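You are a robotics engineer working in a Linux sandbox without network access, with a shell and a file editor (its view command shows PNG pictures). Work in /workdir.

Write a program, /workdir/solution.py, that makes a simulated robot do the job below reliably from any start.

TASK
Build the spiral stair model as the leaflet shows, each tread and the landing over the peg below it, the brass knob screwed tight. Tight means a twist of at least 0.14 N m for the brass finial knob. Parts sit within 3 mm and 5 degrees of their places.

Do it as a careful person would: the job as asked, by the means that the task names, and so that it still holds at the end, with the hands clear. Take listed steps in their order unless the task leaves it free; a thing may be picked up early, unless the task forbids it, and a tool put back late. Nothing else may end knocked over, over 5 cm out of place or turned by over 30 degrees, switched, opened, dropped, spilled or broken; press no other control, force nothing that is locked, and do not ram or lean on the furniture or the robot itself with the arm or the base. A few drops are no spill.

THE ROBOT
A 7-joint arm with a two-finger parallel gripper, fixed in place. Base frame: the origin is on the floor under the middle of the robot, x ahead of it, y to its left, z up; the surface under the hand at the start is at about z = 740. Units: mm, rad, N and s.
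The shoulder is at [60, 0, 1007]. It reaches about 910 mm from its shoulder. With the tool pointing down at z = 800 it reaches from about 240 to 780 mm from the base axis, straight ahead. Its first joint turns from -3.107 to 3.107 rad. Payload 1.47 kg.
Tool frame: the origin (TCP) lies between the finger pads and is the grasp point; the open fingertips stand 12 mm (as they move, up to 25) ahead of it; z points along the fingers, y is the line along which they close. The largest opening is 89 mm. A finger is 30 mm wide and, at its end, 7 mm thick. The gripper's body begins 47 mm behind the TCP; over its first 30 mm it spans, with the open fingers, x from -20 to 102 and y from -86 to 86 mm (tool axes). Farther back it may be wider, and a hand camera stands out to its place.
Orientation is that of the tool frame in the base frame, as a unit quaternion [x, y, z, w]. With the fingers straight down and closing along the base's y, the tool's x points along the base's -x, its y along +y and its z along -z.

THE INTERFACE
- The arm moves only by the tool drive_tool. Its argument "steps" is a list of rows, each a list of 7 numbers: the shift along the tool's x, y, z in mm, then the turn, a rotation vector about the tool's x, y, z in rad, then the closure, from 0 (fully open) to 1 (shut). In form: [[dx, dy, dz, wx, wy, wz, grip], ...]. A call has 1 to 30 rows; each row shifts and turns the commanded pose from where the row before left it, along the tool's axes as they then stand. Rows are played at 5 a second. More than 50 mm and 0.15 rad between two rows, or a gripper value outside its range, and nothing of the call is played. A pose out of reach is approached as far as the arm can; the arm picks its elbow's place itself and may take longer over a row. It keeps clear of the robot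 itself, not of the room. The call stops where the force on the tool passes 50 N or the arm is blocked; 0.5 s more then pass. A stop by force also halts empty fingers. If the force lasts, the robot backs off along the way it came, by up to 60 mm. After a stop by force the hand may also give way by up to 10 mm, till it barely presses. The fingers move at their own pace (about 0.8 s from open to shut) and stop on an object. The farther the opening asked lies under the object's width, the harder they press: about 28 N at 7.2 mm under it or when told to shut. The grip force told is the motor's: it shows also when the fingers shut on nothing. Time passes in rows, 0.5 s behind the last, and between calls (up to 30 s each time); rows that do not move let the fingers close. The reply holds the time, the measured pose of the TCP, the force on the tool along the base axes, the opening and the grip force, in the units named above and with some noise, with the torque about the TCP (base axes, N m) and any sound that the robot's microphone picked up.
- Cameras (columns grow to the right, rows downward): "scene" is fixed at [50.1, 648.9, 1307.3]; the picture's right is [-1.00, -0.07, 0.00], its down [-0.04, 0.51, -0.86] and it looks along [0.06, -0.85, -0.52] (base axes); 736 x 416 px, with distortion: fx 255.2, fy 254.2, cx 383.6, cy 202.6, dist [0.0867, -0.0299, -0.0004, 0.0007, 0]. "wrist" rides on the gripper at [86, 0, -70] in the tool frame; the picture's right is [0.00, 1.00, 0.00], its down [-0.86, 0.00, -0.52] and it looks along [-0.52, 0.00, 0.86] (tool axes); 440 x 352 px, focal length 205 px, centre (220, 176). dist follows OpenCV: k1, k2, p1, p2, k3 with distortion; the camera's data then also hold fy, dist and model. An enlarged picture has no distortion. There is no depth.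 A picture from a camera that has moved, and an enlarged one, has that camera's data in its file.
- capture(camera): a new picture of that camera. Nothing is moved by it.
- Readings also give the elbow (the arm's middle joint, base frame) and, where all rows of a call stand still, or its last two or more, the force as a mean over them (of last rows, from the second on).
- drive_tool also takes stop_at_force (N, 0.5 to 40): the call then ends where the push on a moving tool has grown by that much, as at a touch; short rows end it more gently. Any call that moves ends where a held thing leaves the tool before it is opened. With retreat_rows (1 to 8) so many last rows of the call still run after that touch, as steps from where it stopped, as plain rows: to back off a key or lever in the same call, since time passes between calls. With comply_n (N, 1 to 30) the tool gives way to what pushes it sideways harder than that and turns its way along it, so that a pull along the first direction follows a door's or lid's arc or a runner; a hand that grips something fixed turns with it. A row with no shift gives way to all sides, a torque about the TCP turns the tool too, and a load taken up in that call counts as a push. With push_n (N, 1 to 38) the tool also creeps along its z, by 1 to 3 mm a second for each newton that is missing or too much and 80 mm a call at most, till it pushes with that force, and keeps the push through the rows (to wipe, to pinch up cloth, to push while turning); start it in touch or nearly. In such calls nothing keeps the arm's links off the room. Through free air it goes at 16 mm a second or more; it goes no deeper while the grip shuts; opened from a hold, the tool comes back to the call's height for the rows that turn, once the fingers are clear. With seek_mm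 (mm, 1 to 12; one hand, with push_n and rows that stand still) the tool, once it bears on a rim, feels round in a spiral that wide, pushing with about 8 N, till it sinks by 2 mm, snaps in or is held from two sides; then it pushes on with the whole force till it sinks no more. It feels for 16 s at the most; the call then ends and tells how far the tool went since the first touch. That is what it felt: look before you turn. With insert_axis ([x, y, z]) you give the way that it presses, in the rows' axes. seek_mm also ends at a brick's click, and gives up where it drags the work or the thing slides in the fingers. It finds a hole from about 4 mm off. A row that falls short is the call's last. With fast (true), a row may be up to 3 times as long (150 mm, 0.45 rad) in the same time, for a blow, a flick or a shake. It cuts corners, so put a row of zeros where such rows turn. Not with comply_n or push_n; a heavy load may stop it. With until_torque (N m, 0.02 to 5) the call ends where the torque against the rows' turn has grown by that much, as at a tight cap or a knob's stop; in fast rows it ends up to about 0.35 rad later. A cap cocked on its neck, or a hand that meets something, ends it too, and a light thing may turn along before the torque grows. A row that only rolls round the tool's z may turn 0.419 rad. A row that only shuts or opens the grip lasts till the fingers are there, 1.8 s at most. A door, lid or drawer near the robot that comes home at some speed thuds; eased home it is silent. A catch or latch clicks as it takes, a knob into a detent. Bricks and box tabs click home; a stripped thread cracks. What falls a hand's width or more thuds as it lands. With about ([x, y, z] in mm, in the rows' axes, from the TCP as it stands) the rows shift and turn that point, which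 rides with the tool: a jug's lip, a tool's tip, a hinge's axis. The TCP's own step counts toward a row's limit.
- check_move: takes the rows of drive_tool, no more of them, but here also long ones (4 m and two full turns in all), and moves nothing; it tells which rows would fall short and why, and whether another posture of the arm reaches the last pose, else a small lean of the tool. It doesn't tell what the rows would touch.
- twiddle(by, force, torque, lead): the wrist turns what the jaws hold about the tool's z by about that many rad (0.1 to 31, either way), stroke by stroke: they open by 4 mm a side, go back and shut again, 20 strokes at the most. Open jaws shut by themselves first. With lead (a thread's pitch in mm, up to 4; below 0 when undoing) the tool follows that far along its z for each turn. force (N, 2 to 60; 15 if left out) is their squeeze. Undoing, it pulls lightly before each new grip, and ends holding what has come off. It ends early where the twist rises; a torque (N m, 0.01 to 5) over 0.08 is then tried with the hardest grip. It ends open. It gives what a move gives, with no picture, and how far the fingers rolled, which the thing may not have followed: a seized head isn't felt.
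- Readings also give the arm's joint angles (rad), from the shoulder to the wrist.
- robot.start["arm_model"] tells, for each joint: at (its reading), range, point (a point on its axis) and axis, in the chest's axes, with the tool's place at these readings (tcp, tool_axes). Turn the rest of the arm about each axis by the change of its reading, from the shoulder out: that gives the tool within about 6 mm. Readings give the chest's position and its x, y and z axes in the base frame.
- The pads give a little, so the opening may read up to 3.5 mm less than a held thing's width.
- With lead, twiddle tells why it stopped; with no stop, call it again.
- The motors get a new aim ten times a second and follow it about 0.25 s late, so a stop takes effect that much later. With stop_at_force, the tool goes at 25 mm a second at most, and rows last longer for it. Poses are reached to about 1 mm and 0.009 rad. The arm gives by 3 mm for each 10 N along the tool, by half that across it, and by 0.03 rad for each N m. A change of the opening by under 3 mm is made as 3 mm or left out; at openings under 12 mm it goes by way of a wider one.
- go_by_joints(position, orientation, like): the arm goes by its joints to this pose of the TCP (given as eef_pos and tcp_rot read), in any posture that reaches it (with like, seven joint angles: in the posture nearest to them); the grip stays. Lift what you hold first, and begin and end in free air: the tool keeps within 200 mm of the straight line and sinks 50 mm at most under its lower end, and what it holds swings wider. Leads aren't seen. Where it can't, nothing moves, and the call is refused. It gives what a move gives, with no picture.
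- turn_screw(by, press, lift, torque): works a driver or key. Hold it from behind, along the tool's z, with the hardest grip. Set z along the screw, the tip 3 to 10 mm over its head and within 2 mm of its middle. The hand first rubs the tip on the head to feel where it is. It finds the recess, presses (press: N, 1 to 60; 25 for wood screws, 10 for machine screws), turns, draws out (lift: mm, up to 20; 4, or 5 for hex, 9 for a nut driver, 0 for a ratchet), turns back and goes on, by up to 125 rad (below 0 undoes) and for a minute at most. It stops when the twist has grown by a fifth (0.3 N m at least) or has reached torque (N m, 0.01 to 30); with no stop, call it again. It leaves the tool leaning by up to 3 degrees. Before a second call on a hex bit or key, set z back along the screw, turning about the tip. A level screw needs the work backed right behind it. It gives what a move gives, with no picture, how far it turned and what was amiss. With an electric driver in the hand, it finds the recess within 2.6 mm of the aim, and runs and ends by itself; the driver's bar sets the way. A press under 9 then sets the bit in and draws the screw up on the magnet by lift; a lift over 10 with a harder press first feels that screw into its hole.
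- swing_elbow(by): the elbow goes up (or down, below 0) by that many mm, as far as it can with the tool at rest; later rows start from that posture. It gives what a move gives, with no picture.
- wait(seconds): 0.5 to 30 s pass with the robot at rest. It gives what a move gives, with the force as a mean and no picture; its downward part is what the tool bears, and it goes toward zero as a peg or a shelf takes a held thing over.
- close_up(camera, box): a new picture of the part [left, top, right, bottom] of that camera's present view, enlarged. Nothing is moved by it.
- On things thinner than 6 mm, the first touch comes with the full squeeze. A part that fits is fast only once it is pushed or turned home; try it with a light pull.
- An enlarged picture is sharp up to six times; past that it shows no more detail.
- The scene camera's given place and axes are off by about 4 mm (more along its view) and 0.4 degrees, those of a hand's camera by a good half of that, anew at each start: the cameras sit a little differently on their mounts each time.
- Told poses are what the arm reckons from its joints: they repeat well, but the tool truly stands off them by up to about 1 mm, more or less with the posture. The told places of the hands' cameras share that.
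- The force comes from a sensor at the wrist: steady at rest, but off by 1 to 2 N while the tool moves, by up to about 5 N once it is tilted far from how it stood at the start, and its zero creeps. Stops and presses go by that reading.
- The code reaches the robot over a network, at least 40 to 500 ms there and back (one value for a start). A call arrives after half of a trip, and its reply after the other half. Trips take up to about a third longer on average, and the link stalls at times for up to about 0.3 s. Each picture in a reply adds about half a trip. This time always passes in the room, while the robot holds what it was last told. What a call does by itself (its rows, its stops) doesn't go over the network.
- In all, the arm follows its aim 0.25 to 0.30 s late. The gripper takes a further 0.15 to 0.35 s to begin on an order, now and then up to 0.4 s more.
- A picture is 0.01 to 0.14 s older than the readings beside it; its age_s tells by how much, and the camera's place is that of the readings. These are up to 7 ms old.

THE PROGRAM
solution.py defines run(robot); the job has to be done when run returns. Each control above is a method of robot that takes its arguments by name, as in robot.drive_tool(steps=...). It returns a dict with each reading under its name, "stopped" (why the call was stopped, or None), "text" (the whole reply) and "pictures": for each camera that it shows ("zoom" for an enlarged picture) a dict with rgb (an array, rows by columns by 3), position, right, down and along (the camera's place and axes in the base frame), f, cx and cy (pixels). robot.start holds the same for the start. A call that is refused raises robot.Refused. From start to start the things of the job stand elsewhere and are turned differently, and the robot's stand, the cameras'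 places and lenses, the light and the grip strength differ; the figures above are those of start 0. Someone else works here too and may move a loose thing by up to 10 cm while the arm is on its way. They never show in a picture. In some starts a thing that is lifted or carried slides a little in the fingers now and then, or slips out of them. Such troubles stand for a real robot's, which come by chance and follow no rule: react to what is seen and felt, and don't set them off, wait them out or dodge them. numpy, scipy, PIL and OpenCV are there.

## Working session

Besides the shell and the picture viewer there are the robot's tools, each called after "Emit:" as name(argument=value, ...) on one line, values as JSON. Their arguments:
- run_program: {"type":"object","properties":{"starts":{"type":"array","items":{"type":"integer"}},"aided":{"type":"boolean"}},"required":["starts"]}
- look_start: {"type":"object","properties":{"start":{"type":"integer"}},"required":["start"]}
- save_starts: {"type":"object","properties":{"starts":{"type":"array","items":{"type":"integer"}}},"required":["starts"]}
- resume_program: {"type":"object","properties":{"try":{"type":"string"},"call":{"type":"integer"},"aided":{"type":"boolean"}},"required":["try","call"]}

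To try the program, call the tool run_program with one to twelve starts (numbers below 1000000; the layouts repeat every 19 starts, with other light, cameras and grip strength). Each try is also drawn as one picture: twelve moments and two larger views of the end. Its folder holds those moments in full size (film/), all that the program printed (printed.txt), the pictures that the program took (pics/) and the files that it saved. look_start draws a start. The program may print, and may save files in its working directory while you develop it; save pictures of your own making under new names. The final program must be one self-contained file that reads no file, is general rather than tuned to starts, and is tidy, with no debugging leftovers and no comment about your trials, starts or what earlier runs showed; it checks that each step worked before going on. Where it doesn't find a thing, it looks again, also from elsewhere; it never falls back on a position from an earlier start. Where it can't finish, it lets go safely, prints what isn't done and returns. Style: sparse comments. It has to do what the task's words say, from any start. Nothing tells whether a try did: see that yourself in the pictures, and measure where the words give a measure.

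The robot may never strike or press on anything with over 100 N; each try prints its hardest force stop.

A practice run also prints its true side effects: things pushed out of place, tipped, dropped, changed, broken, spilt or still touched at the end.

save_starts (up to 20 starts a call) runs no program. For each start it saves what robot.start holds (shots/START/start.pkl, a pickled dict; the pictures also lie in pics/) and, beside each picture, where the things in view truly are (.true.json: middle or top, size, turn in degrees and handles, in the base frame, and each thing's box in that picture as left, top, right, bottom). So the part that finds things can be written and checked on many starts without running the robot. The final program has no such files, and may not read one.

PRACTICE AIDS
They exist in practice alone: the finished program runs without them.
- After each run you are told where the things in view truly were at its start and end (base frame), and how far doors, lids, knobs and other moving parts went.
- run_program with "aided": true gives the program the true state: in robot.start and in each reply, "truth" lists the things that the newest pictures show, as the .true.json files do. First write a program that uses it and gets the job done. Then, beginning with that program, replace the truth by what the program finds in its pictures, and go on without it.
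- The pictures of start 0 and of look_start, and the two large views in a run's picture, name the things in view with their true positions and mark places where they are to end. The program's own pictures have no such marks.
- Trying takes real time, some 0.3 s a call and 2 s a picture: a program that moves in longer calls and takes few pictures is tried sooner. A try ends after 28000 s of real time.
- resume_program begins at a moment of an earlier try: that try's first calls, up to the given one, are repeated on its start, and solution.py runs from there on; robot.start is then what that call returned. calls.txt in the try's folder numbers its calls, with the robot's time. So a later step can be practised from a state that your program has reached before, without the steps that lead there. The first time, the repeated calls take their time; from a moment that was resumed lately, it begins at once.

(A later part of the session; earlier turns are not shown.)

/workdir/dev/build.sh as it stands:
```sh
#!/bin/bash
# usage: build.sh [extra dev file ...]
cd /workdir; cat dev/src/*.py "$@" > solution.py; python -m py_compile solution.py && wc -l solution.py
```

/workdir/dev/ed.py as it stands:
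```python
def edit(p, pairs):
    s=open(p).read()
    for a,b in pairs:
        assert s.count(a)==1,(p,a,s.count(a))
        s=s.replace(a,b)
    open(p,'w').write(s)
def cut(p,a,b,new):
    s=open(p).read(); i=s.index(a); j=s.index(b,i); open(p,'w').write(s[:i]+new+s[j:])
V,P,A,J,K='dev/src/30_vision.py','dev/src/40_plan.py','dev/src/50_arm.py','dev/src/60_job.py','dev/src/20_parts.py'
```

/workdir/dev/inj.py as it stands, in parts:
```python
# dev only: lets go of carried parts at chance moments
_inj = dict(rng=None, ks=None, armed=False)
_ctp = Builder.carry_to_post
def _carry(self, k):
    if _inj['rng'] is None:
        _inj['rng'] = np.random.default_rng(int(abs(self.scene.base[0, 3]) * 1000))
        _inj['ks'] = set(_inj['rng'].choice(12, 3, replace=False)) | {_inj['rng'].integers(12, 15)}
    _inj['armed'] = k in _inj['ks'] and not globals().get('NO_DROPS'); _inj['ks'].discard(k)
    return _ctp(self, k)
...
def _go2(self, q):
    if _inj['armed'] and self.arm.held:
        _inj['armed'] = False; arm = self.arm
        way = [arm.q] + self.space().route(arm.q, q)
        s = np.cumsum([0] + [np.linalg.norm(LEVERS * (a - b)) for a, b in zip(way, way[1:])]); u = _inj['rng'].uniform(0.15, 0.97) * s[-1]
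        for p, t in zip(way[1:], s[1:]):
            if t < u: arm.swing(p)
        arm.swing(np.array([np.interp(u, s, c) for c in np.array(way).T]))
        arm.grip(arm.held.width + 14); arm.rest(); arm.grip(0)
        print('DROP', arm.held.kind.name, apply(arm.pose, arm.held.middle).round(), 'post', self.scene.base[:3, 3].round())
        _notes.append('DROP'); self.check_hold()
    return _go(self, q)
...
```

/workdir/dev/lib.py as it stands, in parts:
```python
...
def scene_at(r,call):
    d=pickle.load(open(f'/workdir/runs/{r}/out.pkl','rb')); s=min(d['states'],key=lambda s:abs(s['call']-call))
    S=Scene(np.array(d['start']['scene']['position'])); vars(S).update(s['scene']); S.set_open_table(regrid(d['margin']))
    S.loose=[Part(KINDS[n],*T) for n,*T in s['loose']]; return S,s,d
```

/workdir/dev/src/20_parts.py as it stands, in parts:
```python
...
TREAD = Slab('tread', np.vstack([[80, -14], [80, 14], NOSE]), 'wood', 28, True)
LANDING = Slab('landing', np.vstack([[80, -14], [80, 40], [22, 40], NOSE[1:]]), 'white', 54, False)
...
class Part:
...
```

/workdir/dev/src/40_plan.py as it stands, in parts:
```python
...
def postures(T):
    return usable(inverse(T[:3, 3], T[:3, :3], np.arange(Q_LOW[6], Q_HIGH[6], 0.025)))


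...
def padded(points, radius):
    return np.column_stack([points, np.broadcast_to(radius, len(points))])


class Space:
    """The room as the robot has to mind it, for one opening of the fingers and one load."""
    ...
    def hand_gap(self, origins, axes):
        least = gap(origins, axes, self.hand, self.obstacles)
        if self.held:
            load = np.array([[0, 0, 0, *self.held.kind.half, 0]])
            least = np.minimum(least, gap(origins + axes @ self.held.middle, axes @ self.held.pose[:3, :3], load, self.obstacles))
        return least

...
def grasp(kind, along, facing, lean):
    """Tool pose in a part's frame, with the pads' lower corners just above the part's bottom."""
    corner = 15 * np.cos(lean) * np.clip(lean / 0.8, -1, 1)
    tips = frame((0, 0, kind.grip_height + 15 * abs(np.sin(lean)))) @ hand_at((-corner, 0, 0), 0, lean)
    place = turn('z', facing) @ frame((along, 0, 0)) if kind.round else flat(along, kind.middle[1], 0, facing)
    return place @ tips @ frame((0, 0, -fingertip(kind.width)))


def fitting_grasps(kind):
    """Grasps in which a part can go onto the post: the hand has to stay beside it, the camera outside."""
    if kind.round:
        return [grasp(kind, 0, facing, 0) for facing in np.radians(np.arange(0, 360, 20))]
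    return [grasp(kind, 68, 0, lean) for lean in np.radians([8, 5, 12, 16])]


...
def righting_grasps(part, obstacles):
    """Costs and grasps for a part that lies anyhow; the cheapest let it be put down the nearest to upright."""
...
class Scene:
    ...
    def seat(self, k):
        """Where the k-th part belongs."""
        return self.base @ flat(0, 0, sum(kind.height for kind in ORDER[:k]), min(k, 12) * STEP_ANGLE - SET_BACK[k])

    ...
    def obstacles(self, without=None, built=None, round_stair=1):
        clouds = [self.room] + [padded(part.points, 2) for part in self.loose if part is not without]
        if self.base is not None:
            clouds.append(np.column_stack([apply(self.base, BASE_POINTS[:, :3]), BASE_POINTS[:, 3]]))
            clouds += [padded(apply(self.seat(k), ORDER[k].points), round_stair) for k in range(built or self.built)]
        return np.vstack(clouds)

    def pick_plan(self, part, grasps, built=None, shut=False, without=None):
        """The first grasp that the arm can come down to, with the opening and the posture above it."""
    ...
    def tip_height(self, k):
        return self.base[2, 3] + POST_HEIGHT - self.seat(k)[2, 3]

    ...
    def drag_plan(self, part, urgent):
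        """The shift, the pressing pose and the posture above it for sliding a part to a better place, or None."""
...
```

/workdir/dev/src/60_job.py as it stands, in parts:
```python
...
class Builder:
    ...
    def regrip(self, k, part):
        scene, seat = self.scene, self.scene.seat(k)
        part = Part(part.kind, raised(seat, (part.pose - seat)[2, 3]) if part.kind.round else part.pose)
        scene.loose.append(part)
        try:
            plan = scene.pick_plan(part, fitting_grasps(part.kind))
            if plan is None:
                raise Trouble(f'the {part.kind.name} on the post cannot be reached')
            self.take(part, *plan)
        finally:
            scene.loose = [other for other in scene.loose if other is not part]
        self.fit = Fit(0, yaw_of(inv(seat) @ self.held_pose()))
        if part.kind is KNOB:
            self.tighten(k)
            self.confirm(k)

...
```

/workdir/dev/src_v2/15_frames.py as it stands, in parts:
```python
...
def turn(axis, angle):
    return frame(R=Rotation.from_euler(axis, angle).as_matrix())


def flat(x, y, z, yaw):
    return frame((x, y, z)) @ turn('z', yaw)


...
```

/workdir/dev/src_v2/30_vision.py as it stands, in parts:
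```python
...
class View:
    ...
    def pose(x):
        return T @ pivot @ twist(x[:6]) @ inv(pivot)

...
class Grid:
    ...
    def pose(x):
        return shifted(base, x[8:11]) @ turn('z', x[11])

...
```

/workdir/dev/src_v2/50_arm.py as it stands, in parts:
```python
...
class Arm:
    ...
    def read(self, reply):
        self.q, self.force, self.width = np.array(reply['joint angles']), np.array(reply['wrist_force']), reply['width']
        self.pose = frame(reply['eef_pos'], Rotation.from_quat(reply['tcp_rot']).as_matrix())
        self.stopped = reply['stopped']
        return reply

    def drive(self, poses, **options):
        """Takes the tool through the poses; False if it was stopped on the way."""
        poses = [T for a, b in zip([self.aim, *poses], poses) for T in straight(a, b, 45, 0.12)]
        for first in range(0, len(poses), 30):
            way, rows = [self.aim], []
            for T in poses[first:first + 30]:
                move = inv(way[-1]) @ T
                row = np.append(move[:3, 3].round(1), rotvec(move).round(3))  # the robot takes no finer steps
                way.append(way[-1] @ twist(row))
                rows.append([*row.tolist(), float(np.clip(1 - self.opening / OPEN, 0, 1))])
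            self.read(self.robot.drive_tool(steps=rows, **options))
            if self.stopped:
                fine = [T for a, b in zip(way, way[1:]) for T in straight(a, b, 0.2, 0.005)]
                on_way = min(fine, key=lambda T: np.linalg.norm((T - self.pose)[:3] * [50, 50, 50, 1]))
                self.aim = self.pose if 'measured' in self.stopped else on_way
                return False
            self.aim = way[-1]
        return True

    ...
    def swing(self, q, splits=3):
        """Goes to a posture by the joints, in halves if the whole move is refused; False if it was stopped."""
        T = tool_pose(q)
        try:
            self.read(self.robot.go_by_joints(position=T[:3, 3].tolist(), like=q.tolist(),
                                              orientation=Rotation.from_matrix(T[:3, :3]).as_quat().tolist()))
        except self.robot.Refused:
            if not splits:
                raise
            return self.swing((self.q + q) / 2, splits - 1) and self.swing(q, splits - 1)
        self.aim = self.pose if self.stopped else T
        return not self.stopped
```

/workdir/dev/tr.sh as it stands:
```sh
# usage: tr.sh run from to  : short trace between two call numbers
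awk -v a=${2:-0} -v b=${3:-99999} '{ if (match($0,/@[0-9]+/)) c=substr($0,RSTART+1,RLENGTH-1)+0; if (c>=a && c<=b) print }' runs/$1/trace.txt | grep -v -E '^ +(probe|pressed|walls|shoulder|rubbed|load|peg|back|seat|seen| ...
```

Emit:
run_program(starts=[6,7,10,12], aided=true)

```text
start 6: the program ran to its end; ended at 1544 s after 865 calls; force stops 0; side effects: none; picture: runs/043_start6/film.png
truly, at the start (base frame, mm): stair tread middle [462.0, 55.0, 751.0], turned 105.0 degrees; stair tread middle [541.0, -232.0, 751.0], turned -166.0 degrees; stair tread middle [413.0, 257.0, 751.0], turned 179.0 degrees; stair tread middle [667.0, -259.0, 751.0], turned 165.0 degrees; stair tread middle [561.0, 332.0, 751.0], turned 121.0 degrees; stair tread middle [772.0, -374.0, 751.0], turned 160.0 degrees; stair tread middle [703.0, 53.0, 751.0], turned 165.0 degrees; stair tread middle [446.0, -77.0, 751.0], turned 49.0 degrees; stair tread middle [747.0, -108.0, 751.0], turned 125.0 degrees; stair tread middle [617.0, -353.0, 751.0], turned -102.0 degrees; stair tread middle [524.0, 212.0, 751.0], turned 114.0 degrees; stair tread middle [419.0, -381.0, 751.0], turned 119.0 degrees; stair landing middle [850.0, -185.0, 747.0], turned -110.0 degrees; newel sleeve middle [749.0, 304.0, 754.0], turned 143.0 degrees; brass finial knob middle [682.0, 397.0, 750.0], turned 81.0 degrees
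truly, at the end (base frame, mm): stair tread middle [609.0, -18.0, 795.0], turned 83.0 degrees; stair tread middle [575.0, -37.0, 839.0], turned 156.0 degrees; stair tread middle [583.0, -75.0, 884.0], turned -131.0 degrees; stair tread middle [583.0, -26.0, 824.0], turned 132.0 degrees; stair tread middle [622.0, -79.0, 929.0], turned -58.0 degrees; stair tread middle [596.0, -82.0, 899.0], turned -107.0 degrees; stair tread middle [595.0, -19.0, 810.0], turned 108.0 degrees; stair tread middle [622.0, -22.0, 780.0], turned 59.0 degrees; stair tread middle [632.0, -31.0, 765.0], turned 35.0 degrees; stair tread middle [575.0, -64.0, 869.0], turned -155.0 degrees; stair tread middle [572.0, -51.0, 854.0], turned -180.0 degrees; stair tread middle [610.0, -83.0, 914.0], turned -83.0 degrees; stair landing middle [640.0, -59.0, 941.0], turned -35.0 degrees; newel sleeve middle [605.0, -50.0, 963.0], turned -153.0 degrees; brass finial knob middle [605.0, -50.0, 988.0], turned 179.0 degrees
built 15 DROP3; k0@96 the tread slipped out of the fingers; k4@321 the tread is no longer where it was; DROP-6; k6@425 the tread slipped out of the fingers; DROP-6; k7@526 the tread slipped out of the fingers; DROP22; k14@839 the knob slipped out of the fingers
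15 yaw -1.0 -1.0 -1.0 0.0 0.0 0.0 0.0 1.0 1.0 1.0 1.0 2.0 1.0 maxpos 2.3

start 7: the program ran to its end; ended at 1366 s after 797 calls; force stops 0; side effects: none; picture: runs/043_start7/film.png
truly, at the start (base frame, mm): stair tread middle [732.0, 284.0, 751.0], turned -164.0 degrees; stair tread middle [482.0, 34.0, 751.0], turned -168.0 degrees; stair tread middle [504.0, 191.0, 751.0], turned 135.0 degrees; stair tread middle [549.0, -366.0, 751.0], turned 109.0 degrees; stair tread middle [569.0, 335.0, 751.0], turned 0.0 degrees; stair tread middle [573.0, -155.0, 751.0], turned -177.0 degrees; stair tread middle [617.0, 185.0, 751.0], turned -22.0 degrees; stair tread middle [354.0, -240.0, 751.0], turned -162.0 degrees; stair tread middle [402.0, 291.0, 751.0], turned 74.0 degrees; stair tread middle [758.0, -83.0, 751.0], turned 13.0 degrees; stair tread middle [756.0, 121.0, 751.0], turned 67.0 degrees; stair tread middle [413.0, -63.0, 751.0], turned -80.0 degrees; stair landing middle [869.0, -173.0, 747.0], turned 170.0 degrees; newel sleeve middle [664.0, 113.0, 754.0], turned -141.0 degrees; brass finial knob middle [661.0, 400.0, 750.0], turned 56.0 degrees
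truly, at the end (base frame, mm): stair tread middle [575.0, -14.0, 869.0], turned -156.0 degrees; stair tread middle [632.0, 19.0, 765.0], turned 36.0 degrees; stair tread middle [595.0, 31.0, 809.0], turned 108.0 degrees; stair tread middle [622.0, -29.0, 929.0], turned -60.0 degrees; stair tread middle [583.0, -25.0, 884.0], turned -132.0 degrees; stair tread middle [622.0, 28.0, 780.0], turned 59.0 degrees; stair tread middle [575.0, 13.0, 839.0], turned 156.0 degrees; stair tread middle [595.0, -32.0, 899.0], turned -108.0 degrees; stair tread middle [609.0, -33.0, 914.0], turned -84.0 degrees; stair tread middle [572.0, -1.0, 854.0], turned -180.0 degrees; stair tread middle [583.0, 24.0, 824.0], turned 132.0 degrees; stair tread middle [609.0, 32.0, 795.0], turned 83.0 degrees; stair landing middle [639.0, -9.0, 941.0], turned -36.0 degrees; newel sleeve middle [605.0, 0.0, 963.0], turned -108.0 degrees; brass finial knob middle [605.0, 0.0, 988.0], turned 158.0 degrees
built 15 DROP-5; k1@142 the tread slipped out of the fingers; DROP-6; k2@184 the tread slipped out of the fingers; DROP3; k10@561 the tread slipped out of the fingers; DROP23; k14@771 the knob slipped out of the fingers
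15 yaw -0.1 -1.1 -1.1 -0.1 -0.1 -0.1 -0.1 -0.1 -0.1 -0.1 -0.1 -0.1 -0.1 maxpos 1.7

start 10: the program ran to its end; ended at 415 s after 241 calls; force stops 0; side effects: none; picture: runs/043_start10/film.png
truly, at the start (base frame, mm): stair tread middle [418.0, 67.0, 751.0], turned 150.0 degrees; stair tread middle [412.0, -200.0, 751.0], turned 10.0 degrees; stair tread middle [504.0, 350.0, 751.0], turned -13.0 degrees; stair tread middle [618.0, -81.0, 751.0], turned 85.0 degrees; stair tread middle [766.0, 346.0, 751.0], turned 89.0 degrees; stair tread middle [429.0, -39.0, 751.0], turned 165.0 degrees; stair tread middle [517.0, 245.0, 751.0], turned -61.0 degrees; stair tread middle [727.0, 201.0, 751.0], turned 80.0 degrees; stair tread middle [630.0, 294.0, 751.0], turned -161.0 degrees; stair tread middle [625.0, -199.0, 751.0], turned -120.0 degrees; stair tread middle [683.0, 475.0, 751.0], turned 130.0 degrees; stair tread middle [745.0, -59.0, 751.0], turned 156.0 degrees; stair landing middle [549.0, -70.0, 747.0], turned 91.0 degrees; newel sleeve middle [697.0, 72.0, 754.0], turned -36.0 degrees; brass finial knob middle [581.0, 545.0, 750.0], turned 103.0 degrees
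truly, at the end (base frame, mm): stair tread middle [418.0, 67.0, 751.0], turned 150.0 degrees; stair tread middle [412.0, -200.0, 751.0], turned 10.0 degrees; stair tread middle [504.0, 350.0, 751.0], turned -13.0 degrees; stair tread middle [618.0, -81.0, 751.0], turned 85.0 degrees; stair tread middle [621.0, 385.0, 751.0], turned 89.0 degrees; stair tread middle [429.0, -39.0, 751.0], turned 165.0 degrees; stair tread middle [630.0, 121.0, 960.0], turned 40.0 degrees; stair tread middle [434.0, 187.0, 751.0], turned 80.0 degrees; stair tread middle [630.0, 294.0, 751.0], turned -161.0 degrees; stair tread middle [625.0, -199.0, 751.0], turned -120.0 degrees; stair tread middle [740.0, 264.0, 751.0], turned 131.0 degrees; stair tread middle [745.0, -59.0, 751.0], turned 156.0 degrees; stair landing middle [549.0, -70.0, 747.0], turned 91.0 degrees; newel sleeve middle [697.0, 72.0, 754.0], turned -36.0 degrees; brass finial knob middle [507.0, 452.0, 750.0], turned 103.0 degrees
built 0 DROP-5; k0@97 the tread slipped out of the fingers; k0@109 the tread on the post cannot be reached; k0@122 the tread on the post cannot be reached; k0@135 the tread on the post cannot be reached; k0@148 the tread on the post cannot be reached; k0@161 the tread on the post cannot be reached; k0@174 the tread on the post cannot be reached; k0@187 the tread on the post cannot be reached; k0@200 the tread on the post cannot be reached; k0@213 the tread on the post cannot be reached; k0@226 the tread on the post cannot be reached; k0@239 the tread on the post cannot be reached
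0 yaw  maxpos 0

start 12: the program ran to its end; ended at 1678 s after 889 calls; force stops 0; side effects: none; picture: runs/043_start12/film.png
truly, at the start (base frame, mm): stair tread middle [809.0, 64.0, 751.0], turned -33.0 degrees; stair tread middle [490.0, -140.0, 751.0], turned -7.0 degrees; stair tread middle [395.0, 95.0, 751.0], turned -2.0 degrees; stair tread middle [508.0, 60.0, 751.0], turned 117.0 degrees; stair tread middle [764.0, 174.0, 751.0], turned 9.0 degrees; stair tread middle [824.0, -125.0, 751.0], turned -72.0 degrees; stair tread middle [613.0, 402.0, 751.0], turned -164.0 degrees; stair tread middle [410.0, -53.0, 751.0], turned 135.0 degrees; stair tread middle [657.0, 279.0, 751.0], turned 173.0 degrees; stair tread middle [693.0, -38.0, 751.0], turned 11.0 degrees; stair tread middle [421.0, 375.0, 751.0], turned 29.0 degrees; stair tread middle [659.0, -171.0, 751.0], turned 151.0 degrees; stair landing middle [469.0, -232.0, 747.0], turned 172.0 degrees; newel sleeve middle [663.0, 193.0, 754.0], turned -38.0 degrees; brass finial knob middle [744.0, 232.0, 750.0], turned 8.0 degrees
truly, at the end (base frame, mm): stair tread middle [622.0, 72.0, 929.0], turned -59.0 degrees; stair tread middle [572.0, 99.0, 854.0], turned -180.0 degrees; stair tread middle [583.0, 124.0, 824.0], turned 132.0 degrees; stair tread middle [632.0, 119.0, 765.0], turned 35.0 degrees; stair tread middle [595.0, 131.0, 810.0], turned 108.0 degrees; stair tread middle [575.0, 86.0, 869.0], turned -155.0 degrees; stair tread middle [595.0, 68.0, 899.0], turned -107.0 degrees; stair tread middle [575.0, 113.0, 839.0], turned 156.0 degrees; stair tread middle [609.0, 133.0, 795.0], turned 84.0 degrees; stair tread middle [622.0, 129.0,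 780.0], turned 59.0 degrees; stair tread middle [609.0, 67.0, 914.0], turned -83.0 degrees; stair tread middle [583.0, 75.0, 884.0], turned -131.0 degrees; stair landing middle [640.0, 91.0, 941.0], turned -36.0 degrees; newel sleeve middle [605.0, 100.0, 963.0], turned -49.0 degrees; brass finial knob middle [605.0, 100.0, 988.0], turned 99.0 degrees
built 15 k0@74 the fingers did not close on the tread; DROP-5; k7@405 the tread slipped out of the fingers; DROP-5; k9@560 the tread slipped out of the fingers; DROP-6; k10@672 the tread slipped out of the fingers; DROP4
15 yaw -1.0 -1.0 -0.0 -0.0 -0.0 -0.0 -0.0 1.0 1.0 1.0 1.0 1.0 -0.0 maxpos 1.6
```

```bash
cd /workdir && for s in 6 7 10 12; do echo "== $s"; grep -A5 DROP runs/043_start$s/trace.txt | grep -v -E "^(step|--|Setback: the .* slipped|  ! fit)" | grep -E "DROP|on post|regrip|Setback|found" | cut -c1-140; done; grep -A14 "DROP" runs/043_start12/trace.txt | tail -16 | cut -c1-150; bash dev/tr.sh 043_start12 55 90; bash dev/tr.sh 043_start6 315 345
```

```text
== 6
DROP tread over tip 3.0 w 0.0
  on post n4 (array([-0.06, -0.34, 97.98]), array([-4.09,  3.38, 14.03]))
DROP tread over tip -6.0 w 0.0
  on post n4 (array([ -0.56,   0.02, 128.83]), array([-1.96,  5.36, 28.88]))
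DROP tread over tip -5.8 w 0.0
  on post n4 (array([ -0.43,   0.28, 116.65]), array([ 0.61,  7.46, -0.46]))
DROP knob over tip 21.8 w 0.0
  on post n4 (array([-0.02,  0.22,  7.41]), array([ 0.09, -0.18,  3.81]))
== 7
DROP tread over tip -4.6 w 0.0
  on post n4 (array([-0.11, -0.21,  1.15]), array([-3.52,  1.05, -0.64]))
DROP tread over tip -6.0 w 0.0
  on post n4 (array([ -0.01,  -0.78, 169.62]), array([ 0.04,  4.25, -3.12]))
DROP tread over tip 3.0 w 0.0
  on post n4 (array([-0.5 ,  0.57, 18.59]), array([0.78, 3.89, 8.28]))
DROP knob over tip 22.9 w 0.0
  on post n4 (array([-0.02,  0.07,  7.92]), array([-0.19, -0.11,  8.62]))
== 10
DROP tread over tip -5.1 w 0.0
  on post n4 (array([ -0.17,  -0.05, 197.7 ]), array([2.78, 3.93, 4.4 ]))
== 12
DROP tread over tip -5.0 w 0.0
  on post n4 (array([-0.27, -0.62,  7.23]), array([-4.02,  3.22, 13.36]))
DROP tread over tip -5.4 w 0.0
  on post n4 (array([-0.43, -0.18, 85.85]), array([ 1.74,  7.04, -0.85]))
DROP tread over tip -6.0 w 0.0
  on post n4 (array([-0.3 , -0.02, 69.87]), array([-5.77,  5.84, 13.04]))
DROP knob over tip 4.3 w 27.0
> park  @691 1213s
< park tread[650. -76.]/-74
step @699 built 10 loose 5
> review 10 @699 1226s
  on post n4 None
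step @711 built 10 loose 5
--
DROP knob over tip 4.3 w 27.0
    knob [0. 0. 0.] 4.22 3.82 [-0.39 -0.44  2.6 ] None
    pull 3.82 [-0.94 -0.64 -8.3 ]
  > tighten 14 @880 1521s
    # twiddle @883:  F=[-0.4, -1.0, -1.0] w=40.7 z=1017.0 17.279
    # twiddle @884:  F=[0.1, -0.8, -1.1] w=40.7 z=1013.8 15.708
    # twiddle @885: the twist at the wrist rose to the torque asked for F=[0.0, -0.9, -1.2] w=40.3 z=1012.6 2.409
    seen [ 0.98 -0.64  0.47] [-4.32 -3.78 -1.88] 0.86
The stair is built and its knob is tight.
> pick tread[810.  63.]/-33 (T[31.2  0.  30.3],44,) @55
> park  @60
< park tread[ 626. -268.]/-33
> pick tread[ 824. -125.]/-72 (T[ 0.3  0.  31.4],44,) @67
Setback: the fingers did not close on the tread.
> examine tread [ 824. -126.  748.] @75
  found n4 (array([ 888.1, -189.4,  750.4]), 0) true []
> drag tread[ 888. -189.]/-67 False @86
> pick tread[ 541. -233.]/-166 (T[68.9  0.  29.2],44,) @316
Setback: the tread is no longer where it was.
> examine tread [ 508. -227.  748.] @322
  found n4 (array([ 452.9, -214.6,  750.8]), 0) true [([454.0, -215.0, 751.0], 0)]
> pick tread[ 667. -259.]/165 (T[68.9  0.  29.2],44,) @332
> fit_on 4 @338
```

```bash
cd /workdir && for r in runs/02[79]* runs/03[0-5]* runs/04[03]*; do [ -f $r/trace.txt ] && awk -v r=$(basename $r) '/^DROP/{d=1} /> (pick|fit_on|park|withdraw)/{ph=$2} /held thing left/{ if(!d){match($0,/z=[0-9.]+/); printf "%s %s %s %s | ", r, ph, $2, substr($0,RSTART,RLENGTH)}; seen=1} /^Setback: .*slipped/{ if(!d && !seen) printf "%s %s nostop | ", r, ph; d=0; seen=0}' $r/trace.txt; done | sed -e 's/go_by_joints/go/g; s/drive_tool/dr/g; s/_start/s/g'
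```

```text
027s19 pick dr z=827.3 | 027s19 pick dr z=829.2 | 029s26 fit_on go z=1057.4 | 030s30 pick dr z=830.2 | 030s31 park go z=832.8 | 030s32 fit_on go z=1076.1 | 030s32 pick dr z=829.9 | 030s35 fit_on go z=1057.0 | 030s35 pick dr z=829.1 | 030s37 park dr z=783.0 | 030s37 park go z=829.1 | 030s37 pick dr z=829.8 | 031s4 pick dr z=829.3 | 031s5 pick go z=1004.5 | 032s0 park go z=837.3 | 032s0 park dr z=781.3 | 032s0 fit_on dr z=1018.9 | 032s0 park go z=974.0 | 032s0 pick dr z=828.8 | 032s0 pick dr z=828.7 | 032s0 fit_on go z=1040.8 | 034s0 pick dr z=829.7 | 034s0 pick dr z=829.3 | 034s0 pick dr z=829.2 | 034s2 fit_on go z=1089.8 | 034s4 pick nostop | 034s4 pick go z=829.1 | 034s4 fit_on go z=1046.6 | 035s0 pick dr z=829.1 | 035s0 pick dr z=829.8 | 035s2 pick dr z=829.2 | 035s2 pick dr z=829.0 | 035s2 fit_on go z=872.2 | 035s5 fit_on go z=888.2 | 035s5 fit_on nostop | 035s5 fit_on go z=829.2 | 035s5 pick dr z=829.3 | 035s5 fit_on go z=979.5 | 040s45 fit_on nostop | 040s45 fit_on go z=1061.9 | 040s45 fit_on go z=980.3 | 040s48 pick dr z=830.1 | 040s48 pick dr z=824.9 | 040s49 pick dr z=829.7 | 040s49 fit_on go z=1049.7 | 
```

```bash
cd /workdir && cat > /tmp/d4.py <<'E'
exec(open('/workdir/dev/lib.py').read())
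S,s,d=scene_at('043_start10',109)
T0=d['posts'][0]['pose']; seat=S.seat(0)
def gr(kind): return [grasp(kind, along, facing, lean) for lean in np.radians([0,-10,20,-20,-32]) for along in (68,) for facing in (0,np.pi)]
base=list(S.loose)
for kind,k in ((TREAD,0),(TREAD,5),(LANDING,12)):
  S.built=k; seat=S.seat(k)
  for f in (0.98,0.6,0.2):
    row=''
    for yaw in range(0,360,30):
        h=f*(S.tip_height(k)-18)
        part=Part(kind,flat(*seat[:2,3],seat[2,3]+h,np.radians(yaw))@turn('y',0.07)); S.loose=base+[part]
        a=S.pick_plan(part,fitting_grasps(kind)); b=[i for i,G in enumerate(gr(kind)) if S.pick_plan(part,[G])] if not a else ''
        row+=f' {yaw}:'+('ok' if a else str(b))
    print(kind.name,k,round(h),row)
E
python /tmp/d4.py
```

```text
tread 0 211  0:[0, 1, 2, 5, 6, 8] 30:[0, 1, 2, 5, 6, 8] 60:ok 90:ok 120:ok 150:ok 180:ok 210:ok 240:ok 270:ok 300:ok 330:ok
tread 0 129  0:ok 30:ok 60:ok 90:ok 120:ok 150:ok 180:ok 210:ok 240:ok 270:ok 300:ok 330:ok
tread 0 43  0:ok 30:ok 60:ok 90:ok 120:ok 150:ok 180:ok 210:ok 240:ok 270:ok 300:ok 330:ok
tread 5 137  0:[0, 1, 2, 5, 6, 8] 30:[0, 1, 2, 5, 6, 8] 60:ok 90:ok 120:ok 150:ok 180:ok 210:ok 240:ok 270:ok 300:ok 330:ok
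tread 5 84  0:ok 30:ok 60:ok 90:ok 120:ok 150:ok 180:ok 210:ok 240:ok 270:ok 300:ok 330:ok
tread 5 28  0:ok 30:ok 60:ok 90:ok 120:ok 150:ok 180:ok 210:ok 240:ok 270:ok 300:ok 330:ok
landing 12 34  0:[0, 1, 2, 5, 6, 8] 30:[0, 1, 2, 5, 6, 8] 60:ok 90:ok 120:ok 150:ok 180:ok 210:ok 240:ok 270:ok 300:ok 330:ok
landing 12 21  0:[0, 1, 2, 5, 6, 8] 30:ok 60:ok 90:ok 120:ok 150:ok 180:ok 210:ok 240:ok 270:ok 300:ok 330:ok
landing 12 7  0:[0, 1, 2, 5, 6, 8] 30:ok 60:ok 90:ok 120:ok 150:ok 180:ok 210:ok 240:ok 270:ok 300:ok 330:ok
```

```bash
cd /workdir && python - <<'E'
import sys; sys.path.insert(0,'dev')
from ed import *
edit(P,[('''def fitting_grasps(kind):''','''def fitting_grasps(kind, leans=(8, 5, 12, 16)):'''),("for lean in np.radians([8, 5, 12, 16])]","for lean in np.radians(leans)]")])
edit(J,[("plan = scene.pick_plan(part, fitting_grasps(part.kind))\n            if plan is None:\n                raise","plan = scene.pick_plan(part, fitting_grasps(part.kind, (4, 0, 10, -8, -16)))\n            if plan is None:\n                raise")])
s=open('dev/inj.py').read()
s=s.replace("choice(12, 3, replace=False)) | {_inj['rng'].integers(12, 15)}","choice(12, N_DROPS, replace=False)) | {_inj['rng'].integers(12, 15)}").replace("uniform(0.15, 0.97)","uniform(*SPAN)").replace("_inj = dict(","N_DROPS, SPAN = 5, (0.55, 1.0)\n_inj = dict(")
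open('dev/inj.py','w').write(s)
E
bash dev/build.sh dev/log.py dev/inj.py
```

```text
2081 solution.py
```

Emit:
run_program(starts=[8,9,13,14], aided=true)

```text
start 8: the program ran to its end; ended at 2464 s after 1259 calls; force stops 0; side effects: none; picture: runs/044_start8/film.png
truly, at the start (base frame, mm): stair tread middle [578.0, 68.0, 751.0], turned 79.0 degrees; stair tread middle [686.0, -456.0, 751.0], turned -98.0 degrees; stair tread middle [542.0, 256.0, 751.0], turned -143.0 degrees; stair tread middle [336.0, -308.0, 751.0], turned 30.0 degrees; stair tread middle [675.0, 194.0, 751.0], turned -73.0 degrees; stair tread middle [584.0, -224.0, 751.0], turned -76.0 degrees; stair tread middle [496.0, 147.0, 751.0], turned -110.0 degrees; stair tread middle [837.0, -112.0, 751.0], turned 57.0 degrees; stair tread middle [702.0, 92.0, 751.0], turned 32.0 degrees; stair tread middle [742.0, -2.0, 751.0], turned 176.0 degrees; stair tread middle [791.0, 306.0, 751.0], turned -53.0 degrees; stair tread middle [477.0, -236.0, 751.0], turned 111.0 degrees; stair landing middle [680.0, -205.0, 747.0], turned -56.0 degrees; newel sleeve middle [787.0, 178.0, 754.0], turned -21.0 degrees; brass finial knob middle [512.0, -144.0, 750.0], turned -48.0 degrees
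truly, at the end (base frame, mm): stair tread middle [609.0, -83.0, 914.0], turned -83.0 degrees; stair tread middle [583.0, -75.0, 884.0], turned -131.0 degrees; stair tread middle [583.0, -26.0, 824.0], turned 132.0 degrees; stair tread middle [572.0, -51.0, 854.0], turned -180.0 degrees; stair tread middle [595.0, -19.0, 810.0], turned 108.0 degrees; stair tread middle [622.0, -22.0, 780.0], turned 59.0 degrees; stair tread middle [609.0, -17.0, 795.0], turned 83.0 degrees; stair tread middle [575.0, -37.0, 839.0], turned 157.0 degrees; stair tread middle [632.0, -31.0, 765.0], turned 35.0 degrees; stair tread middle [622.0, -79.0, 929.0], turned -59.0 degrees; stair tread middle [575.0, -64.0, 869.0], turned -155.0 degrees; stair tread middle [596.0, -82.0, 899.0], turned -106.0 degrees; stair landing middle [640.0, -59.0, 941.0], turned -36.0 degrees; newel sleeve middle [605.0, -50.0, 963.0], turned 24.0 degrees; brass finial knob middle [605.0, -50.0, 988.0], turned 31.0 degrees
built 15 k0@37 the fingertips did not find the tread; DROP; k0@130 the tread slipped out of the fingers; DROP; k1@299 the tread slipped out of the fingers; DROP; k3@440 the tread slipped out of the fingers; k5@555 the tread slipped out of the fingers; DROP; k6@684 the tread slipped out of the fingers; k7@778 the fingers met something on their way to the tread; k7@794 the fingers met something on their way to the tread; k8@863 the fingers met something on their way to the tread; k8@882 the tread slipped out of the fingers; DROP; k9@948 the tread slipped out of the fingers; DROP; k12@1150 the landing sli
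15 yaw -0.9 -0.9 -0.9 0.1 0.1 1.1 0.1 1.1 1.1 2.1 1.1 1.1 0.1 maxpos 2.0

start 9: the program ran to its end; ended at 2191 s after 1180 calls; force stops 0; side effects: none; picture: runs/044_start9/film.png
truly, at the start (base frame, mm): stair tread middle [454.0, 34.0, 751.0], turned -148.0 degrees; stair tread middle [444.0, 183.0, 751.0], turned 111.0 degrees; stair tread middle [382.0, 336.0, 751.0], turned 61.0 degrees; stair tread middle [374.0, -49.0, 751.0], turned 86.0 degrees; stair tread middle [562.0, 240.0, 751.0], turned 84.0 degrees; stair tread middle [670.0, -93.0, 751.0], turned -178.0 degrees; stair tread middle [536.0, 354.0, 751.0], turned 48.0 degrees; stair tread middle [823.0, -96.0, 751.0], turned 142.0 degrees; stair tread middle [737.0, 283.0, 751.0], turned 154.0 degrees; stair tread middle [780.0, 57.0, 751.0], turned 90.0 degrees; stair tread middle [676.0, 181.0, 751.0], turned 104.0 degrees; stair tread middle [487.0, -157.0, 751.0], turned -84.0 degrees; stair landing middle [686.0, 25.0, 747.0], turned -141.0 degrees; newel sleeve middle [745.0, 138.0, 754.0], turned 90.0 degrees; brass finial knob middle [684.0, 401.0, 750.0], turned 60.0 degrees
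truly, at the end (base frame, mm): stair tread middle [622.0, 128.0, 780.0], turned 59.0 degrees; stair tread middle [608.0, 132.0, 795.0], turned 84.0 degrees; stair tread middle [595.0, 68.0, 899.0], turned -107.0 degrees; stair tread middle [575.0, 86.0, 869.0], turned -156.0 degrees; stair tread middle [632.0, 119.0, 765.0], turned 35.0 degrees; stair tread middle [583.0, 124.0, 824.0], turned 134.0 degrees; stair tread middle [572.0, 99.0, 854.0], turned 180.0 degrees; stair tread middle [609.0, 67.0, 914.0], turned -83.0 degrees; stair tread middle [575.0, 112.0, 839.0], turned 157.0 degrees; stair tread middle [595.0, 131.0, 809.0], turned 109.0 degrees; stair tread middle [622.0, 71.0, 929.0], turned -60.0 degrees; stair tread middle [583.0, 75.0, 884.0], turned -131.0 degrees; stair landing middle [639.0, 90.0, 941.0], turned -37.0 degrees; newel sleeve middle [605.0, 100.0, 963.0], turned 97.0 degrees; brass finial knob middle [605.0, 100.0, 988.0], turned 157.0 degrees
built 15 DROP; k0@78 the tread slipped out of the fingers; DROP; k5@453 the tread slipped out of the fingers; DROP; k6@560 the tread slipped out of the fingers; DROP; k7@626 the tread slipped out of the fingers; DROP; k9@800 the tread slipped out of the fingers; DROP; k13@1045 the sleeve slipped out of the fingers
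15 yaw -0.8 -0.8 0.2 1.2 2.2 1.2 0.2 0.2 1.2 1.2 1.2 0.2 -0.8 maxpos 1.7

start 13: the program ran to its end; ended at 1893 s after 1014 calls; force stops 0; side effects: none; picture: runs/044_start13/film.png
truly, at the start (base frame, mm): stair tread middle [780.0, 105.0, 751.0], turned -99.0 degrees; stair tread middle [798.0, -243.0, 751.0], turned -134.0 degrees; stair tread middle [717.0, 9.0, 751.0], turned 16.0 degrees; stair tread middle [493.0, -120.0, 751.0], turned 176.0 degrees; stair tread middle [472.0, 7.0, 751.0], turned -76.0 degrees; stair tread middle [876.0, -111.0, 751.0], turned 48.0 degrees; stair tread middle [401.0, 334.0, 751.0], turned 38.0 degrees; stair tread middle [572.0, -222.0, 751.0], turned 155.0 degrees; stair tread middle [562.0, 229.0, 751.0], turned 16.0 degrees; stair tread middle [447.0, -397.0, 751.0], turned 67.0 degrees; stair tread middle [643.0, 398.0, 751.0], turned -141.0 degrees; stair tread middle [577.0, -321.0, 751.0], turned 55.0 degrees; stair landing middle [725.0, -133.0, 747.0], turned -7.0 degrees; newel sleeve middle [646.0, 135.0, 754.0], turned 90.0 degrees; brass finial knob middle [764.0, 251.0, 750.0], turned -66.0 degrees
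truly, at the end (base frame, mm): stair tread middle [583.0, -26.0, 824.0], turned 131.0 degrees; stair tread middle [575.0, -64.0, 869.0], turned -156.0 degrees; stair tread middle [595.0, -19.0, 810.0], turned 107.0 degrees; stair tread middle [622.0, -22.0, 780.0], turned 59.0 degrees; stair tread middle [632.0, -31.0, 765.0], turned 35.0 degrees; stair tread middle [609.0, -18.0, 795.0], turned 83.0 degrees; stair tread middle [595.0, -82.0, 899.0], turned -107.0 degrees; stair tread middle [575.0, -37.0, 839.0], turned 156.0 degrees; stair tread middle [572.0, -51.0, 854.0], turned 180.0 degrees; stair tread middle [609.0, -83.0, 914.0], turned -82.0 degrees; stair tread middle [622.0, -79.0, 929.0], turned -60.0 degrees; stair tread middle [583.0, -75.0, 884.0], turned -132.0 degrees; stair landing middle [639.0, -60.0, 941.0], turned -37.0 degrees; newel sleeve middle [605.0, -50.0, 963.0], turned 147.0 degrees; brass finial knob middle [605.0, -50.0, 988.0], turned 32.0 degrees
built 15 k0@49 the tread slipped out of the fingers; DROP; k0@98 the tread slipped out of the fingers; DROP; k2@224 the tread slipped out of the fingers; k6@446 the tread is no longer where it was; k6@449 the tread is no longer where it was; DROP; k6@476 the tread slipped out of the fingers; DROP; k7@537 the tread slipped out of the fingers; DROP; k9@705 the tread slipped out of the fingers; k9@726 the tread slipped out of the fingers; DROP; k12@915 the landing slipped out of the fingers
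15 yaw -1.0 -1.0 -1.0 -1.0 -1.0 -0.0 -0.0 -0.0 -0.0 1.0 2.0 -0.0 -1.0 maxpos 1.4

start 14: the program ran to its end; ended at 3079 s after 1474 calls; force stops 0; side effects: none; picture: runs/044_start14/film.png
truly, at the start (base frame, mm): stair tread middle [468.0, 117.0, 751.0], turned -96.0 degrees; stair tread middle [723.0, 117.0, 751.0], turned 44.0 degrees; stair tread middle [501.0, 232.0, 751.0], turned -6.0 degrees; stair tread middle [353.0, -206.0, 751.0], turned -46.0 degrees; stair tread middle [593.0, 452.0, 751.0], turned 32.0 degrees; stair tread middle [720.0, -116.0, 751.0], turned 84.0 degrees; stair tread middle [677.0, 275.0, 751.0], turned -138.0 degrees; stair tread middle [348.0, -33.0, 751.0], turned -129.0 degrees; stair tread middle [745.0, 511.0, 751.0], turned 102.0 degrees; stair tread middle [497.0, -29.0, 751.0], turned 3.0 degrees; stair tread middle [581.0, 348.0, 751.0], turned -63.0 degrees; stair tread middle [605.0, -92.0, 751.0], turned -57.0 degrees; stair landing middle [758.0, 7.0, 747.0], turned 160.0 degrees; newel sleeve middle [591.0, 609.0, 754.0], turned -25.0 degrees; brass finial knob middle [468.0, 393.0, 750.0], turned -123.0 degrees
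truly, at the end (base frame, mm): stair tread middle [632.0, 169.0, 765.0], turned 36.0 degrees; stair tread middle [572.0, 151.0, 854.0], turned 178.0 degrees; stair tread middle [346.0, 468.0, 751.0], turned -78.0 degrees; stair tread middle [353.0, -206.0, 751.0], turned -46.0 degrees; stair tread middle [457.0, 501.0, 751.0], turned 32.0 degrees; stair tread middle [575.0, 164.0, 839.0], turned 154.0 degrees; stair tread middle [595.0, 181.0, 809.0], turned 107.0 degrees; stair tread middle [348.0, -36.0, 751.0], turned -131.0 degrees; stair tread middle [747.0, 469.0, 748.0], turned -73.0 degrees; stair tread middle [609.0, 183.0, 794.0], turned 84.0 degrees; stair tread middle [622.0, 178.0, 780.0], turned 59.0 degrees; stair tread middle [584.0, 175.0, 824.0], turned 131.0 degrees; stair landing middle [758.0, 7.0, 747.0], turned 160.0 degrees; newel sleeve middle [504.0, 452.0, 754.0], turned -25.0 degrees; brass finial knob middle [468.0, 393.0, 750.0], turned -123.0 degrees; leaflet middle [932.0, 438.0, 873.0], turned -76.0 degrees
built 7 DROP; k4@299 the tread slipped out of the fingers; DROP; k6@401 the tread slipped out of the fingers; DROP; k7@516 the tread slipped out of the fingers
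7 yaw 0.0 -1.0 0.0 -1.0 -1.0 -2.0 -2.0 maxpos 2.2
```

```bash
cd /workdir; bash dev/tr.sh 044_start14 505 900 | grep -v "found n" | head -90
```

```text
> pick tread[562. 460.]/101 (T[68.6  0.  28.5],44,) @505
> fit_on 7 @511
  hold change [ 0.5   0.16 -4.8 ] rot [ 0.08 -3.66  0.03] w=28.0
  # SOUND @514 thud
DROP tread [ 586.  162. 1025.] post [605. 149. 754.]
> examine tread [639. 322. 752.] @518
> drag tread[640. 322.]/-68/t161 False @528
> examine tread [642. 326. 752.] @541
> drag tread[641. 325.]/-68/t161 False @551
> examine tread [645. 330. 752.] @564
> drag tread[643. 329.]/-68/t161 False @574
> examine tread [646. 334. 752.] @587
> drag tread[645. 332.]/-67/t161 False @597
> examine tread [648. 337. 752.] @610
> drag tread[647. 336.]/-67/t161 False @620
> examine tread [647. 340. 752.] @634
> drag tread[648. 339.]/-68/t161 False @644
> examine tread [650. 344. 752.] @658
> drag tread[653. 344.]/-67/t161 False @668
> examine tread [651. 347. 752.] @682
> drag tread[659. 351.]/-67/t160 False @692
> examine tread [660. 357. 752.] @706
> drag tread[660. 356.]/-65/t160 False @716
> examine tread [656. 356. 752.] @730
> drag tread[662. 359.]/-64/t160 False @740
> examine tread [662. 360. 752.] @754
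> drag tread[670. 368.]/-65/t160 False @764
> survey 1 @778
< survey [4]
> examine tread [676. 386. 752.] @786
> drag tread[681. 375.]/-68/t160 False @797
> survey 1 @811
< survey [4]
> examine tread [683. 376. 748.] @819
> drag tread[682. 378.]/-67/t160 False @830
> survey 1 @844
< survey [4]
> examine tread [689. 383. 752.] @852
> drag tread[687. 384.]/-67/t160 False @863
> examine tread [691. 387. 752.] @879
> drag tread[689. 388.]/-68/t160 False @889
```

```bash
cd /workdir && bash dev/tr.sh 044_start8 25 50;  bash dev/tr.sh 044_start8 680 900 | head -70; grep -o "k[0-9]*@[0-9]* [^;]*" runs/044_start8/printed.txt | tail -3; grep Setback runs/044_start8/trace.txt | tail -4
```

```text
> drag tread[ 836. -113.]/57 False @29
  ! drag: Trouble('the fingertips did not find the tread')
Setback: the fingertips did not find the tread.
> examine tread [ 836. -113.  748.] @38
  found n4 None true []
> pick sleeve[787. 180.]/0 (T[-1.8  0.  36.2],36,) @49
  # SOUND @682 thud, thud
DROP tread [ 523. -136.  993.] post [605. -50. 754.]
> examine tread [ 614. -192.  748.] @686
  found n4 (array([ 616.1, -190. ,  748.4]), 160) true [([616.0, -191.0, 748.0], 161)]
> pick tread[ 615. -191.]/130/t160 (T[ 35.4   0.  -19. ],44,) @697
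> park  @703
< park tread[ 530. -292.]/-5/t90?
> examine tread [ 530. -292.  787.] @710
  found n4 (array([ 533.9, -292.5,  786.5]), 90) true [([534.0, -293.0, 787.0], 90)]
> pick tread[ 530. -292.]/-61/t90 (T[24.6  0.  26.5],44,) @721
> park  @727
< park tread[ 434. -340.]/-6
> pick tread[ 434. -340.]/-6 (T[68.9  0.  29.2],44,) @735
> fit_on 6 @741
> pick tread[380. 273.]/108 (T[68.9  0.  29.2],44,) @772
Setback: the fingers met something on their way to the tread.
> examine tread [380. 272. 747.] @779
  found n4 (array([379.7, 272.5, 751. ]), 0) true [([411.0, 332.0, 751.0], 0), ([380.0, 272.0, 751.0], 0)]
> pick tread[380. 273.]/108 (T[68.9  0.  29.2],44,) @789
Setback: the fingers met something on their way to the tread.
> examine tread [380. 272. 747.] @795
  found n4 (array([379.8, 272.4, 751.1]), 0) true [([411.0, 333.0, 751.0], 0), ([380.0, 272.0, 751.0], 0)]
> pick tread[648. 344.]/-54 (T[68.9  0.  29.2],44,) @805
> fit_on 7 @811
  hold change [ 0.23  0.13 -4.69] rot [ 0.   -3.21 -0.17] w=28.1
> pick knob[ 511. -143.]/0 (T[-0.  -0.  27.4],42,) @843
> park  @850
< park knob[ 410. -100.]/0
> pick tread[380. 272.]/108 (T[68.9  0.  29.2],44,) @858
Setback: the fingers met something on their way to the tread.
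> examine tread [380. 272. 748.] @864
  found n4 (array([379.9, 272.5, 751.1]), 1) true [([411.0, 333.0, 751.0], 0), ([380.0, 272.0, 751.0], 0)]
> pick tread[380. 273.]/108 (T[68.9  0.  29.2],44,) @874
> fit_on 8 @880
  # go_by_joints @882: the held thing left the tool;  F=[-0.4, -4.4, 3.4] w=0.0 z=1005.3 
  # SOUND @882 thud
> pick tread[526.  90.]/-70 (T[33.  -0.  27.3],44,) @884
> park  @890
< park tread[482. 188.]/-70
> pick tread[ 482. -461.]/-98 (T[68.9  0.  29.2],44,) @897
k8@882 the tread slipped out of the fingers
k9@948 the tread slipped out of the fingers
k12@1150 the landing sli
Setback: the fingers met something on their way to the tread.
Setback: the tread slipped out of the fingers.
Setback: the tread slipped out of the fingers.
Setback: the landing slipped out of the fingers.
```

```bash
cd /workdir && cat > /tmp/d5.py <<'E'
exec(open('/workdir/dev/lib.py').read())
S,s,d=scene_at('044_start14',541)
print(S.built,S.base[:3,3],[(p.kind.name,p.middle.round(),p.upright) for p in S.loose])
part=[p for p in S.loose if not p.upright][0]
part=Part(TREAD,d['exams'][[e['call'] for e in d['exams']].index([e['call'] for e in d['exams'] if e['call']>518][0])]['pose']); S.loose=[p for p in S.loose if p.upright]+[part]
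print(part.pose)
sh,G,q=S.drag_plan(part,False); print(sh,part.pose@G,G[:3,3])
for c,G in righting_grasps(part, padded(part.points, 2)):
    T=part.pose@G
    print(round(c),T[:3,2],T[:3,1], Space(S.obstacles(part),40).hand_gap(T[None,:3,3],T[None,:3,:3]), len(postures(T)))
E
python /tmp/d5.py; awk '$1>=540 && $1<=570' runs/044_start14/calls.txt | head -40 | tr '\n' ';'
```

```text
7 [605.32 149.14 754.1 ] [('tread', array([ 353., -208.,  748.]), np.True_), ('tread', array([348., -37., 748.]), np.True_), ('tread', array([348., 458., 748.]), np.True_), ('tread', array([457., 501., 748.]), np.True_), ('landing', array([758.,   6., 748.]), np.True_), ('sleeve', array([504., 453., 754.]), np.True_), ('knob', array([464., 392., 750.]), np.True_)]
540 978.2 s capture;541 978.5 s capture;542 983.6 s go_by_joints;543 985.6 s drive_tool;544 985.8 s close_up;545 989.3 s go_by_joints;546 989.5 s close_up;547 992.6 s go_by_joints;548 992.8 s close_up;549 995.9 s go_by_joints;550 996.1 s close_up;551 1001.6 s capture;552 1007.3 s drive_tool;553 1010.4 s go_by_joints;554 1010.7 s capture;555 1012.6 s drive_tool;556 1016.0 s drive_tool;557 1018.2 s drive_tool;558 1019.4 s drive_tool;559 1026.1 s drive_tool;560 1028.0 s drive_tool;561 1029.6 s drive_tool;562 1029.8 s capture;563 1030.5 s capture;564 1030.8 s capture;565 1037.7 s go_by_joints;566 1039.6 s drive_tool;567 1039.9 s close_up;568 1042.9 s go_by_joints;569 1043.2 s close_up;570 1046.8 s go_by_joints;Traceback (most recent call last):
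  File "/tmp/d5.py", line 4, in <module>
    part=[p for p in S.loose if not p.upright][0]
         ~~~~~~~~~~~~~~~~~~~~~~~~~~~~~~~~~~~~~^^^
IndexError: list index out of range
```

```bash
cd /workdir && sed -i '/^part=\[p for p in S.loose if not p.upright\]\[0\]$/d' /tmp/d5.py && sed -i 's/S.loose=\[p for p in S.loose if p.upright\]/S.loose=[p for p in S.loose if p.upright and np.linalg.norm(p.middle-part.middle)>30]/' /tmp/d5.py && python /tmp/d5.py | tail -n +2
```

```text
[[  0.37  -0.88  -0.31 630.23]
 [ -0.93  -0.35  -0.12 353.87]
 [  0.     0.33  -0.94 758.9 ]
 [  0.     0.     0.     1.  ]]
[-125.57  -33.65    0.  ] [[  0.78  -0.62  -0.   639.33]
 [ -0.62  -0.78  -0.   295.1 ]
 [ -0.     0.    -1.   791.62]
 [  0.     0.     0.     1.  ]] [ 58.04  23.3  -26.38]
138 [-0.04 -0.63 -0.77] [ 0.88  0.35 -0.33] [0.64] 0
139 [-0.04 -0.63 -0.77] [-0.88 -0.35  0.33] [1.11] 0
139 [ 0.04 -0.74 -0.67] [-0.88 -0.35  0.33] [1.35] 0
142 [ 0.12 -0.83 -0.54] [-0.88 -0.35  0.33] [0.47] 0
201 [-0.28 -0.2  -0.94] [ 0.88  0.35 -0.33] [1.83] 0
202 [-0.34 -0.04 -0.94] [-0.88 -0.35  0.33] [1.79] 0
202 [-0.28 -0.2  -0.94] [-0.88 -0.35  0.33] [1.77] 0
202 [-0.34 -0.04 -0.94] [ 0.88  0.35 -0.33] [1.73] 0
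214 [-0.39  0.12 -0.91] [ 0.88  0.35 -0.33] [0.55] 0
215 [-0.39  0.12 -0.91] [-0.88 -0.35  0.33] [0.59] 0
215 [-0.2  -0.36 -0.91] [-0.88 -0.35  0.33] [0.73] 0
215 [-0.2  -0.36 -0.91] [ 0.88  0.35 -0.33] [0.55] 0
230 [-0.12 -0.5  -0.85] [-0.88 -0.35  0.33] [0.61] 0
230 [-0.12 -0.5  -0.85] [ 0.88  0.35 -0.33] [0.53] 0
230 [-0.44  0.28 -0.85] [-0.88 -0.35  0.33] [0.55] 0
230 [-0.44  0.28 -0.85] [ 0.88  0.35 -0.33] [0.72] 0
237 [-0.46  0.43 -0.77] [-0.88 -0.35  0.33] [0.53] 0
238 [-0.04 -0.63 -0.77] [-0.88 -0.35  0.33] [0.65] 0
238 [-0.04 -0.63 -0.77] [ 0.88  0.35 -0.33] [0.64] 0
238 [-0.46  0.43 -0.77] [ 0.88  0.35 -0.33] [0.76] 0
239 [-0.48  0.57 -0.67] [ 0.88  0.35 -0.33] [1.45] 0
239 [ 0.04 -0.74 -0.67] [-0.88 -0.35  0.33] [1.35] 0
242 [-0.48  0.69 -0.54] [ 0.88  0.35 -0.33] [0.57] 0
242 [ 0.12 -0.83 -0.54] [-0.88 -0.35  0.33] [0.47] 0
```

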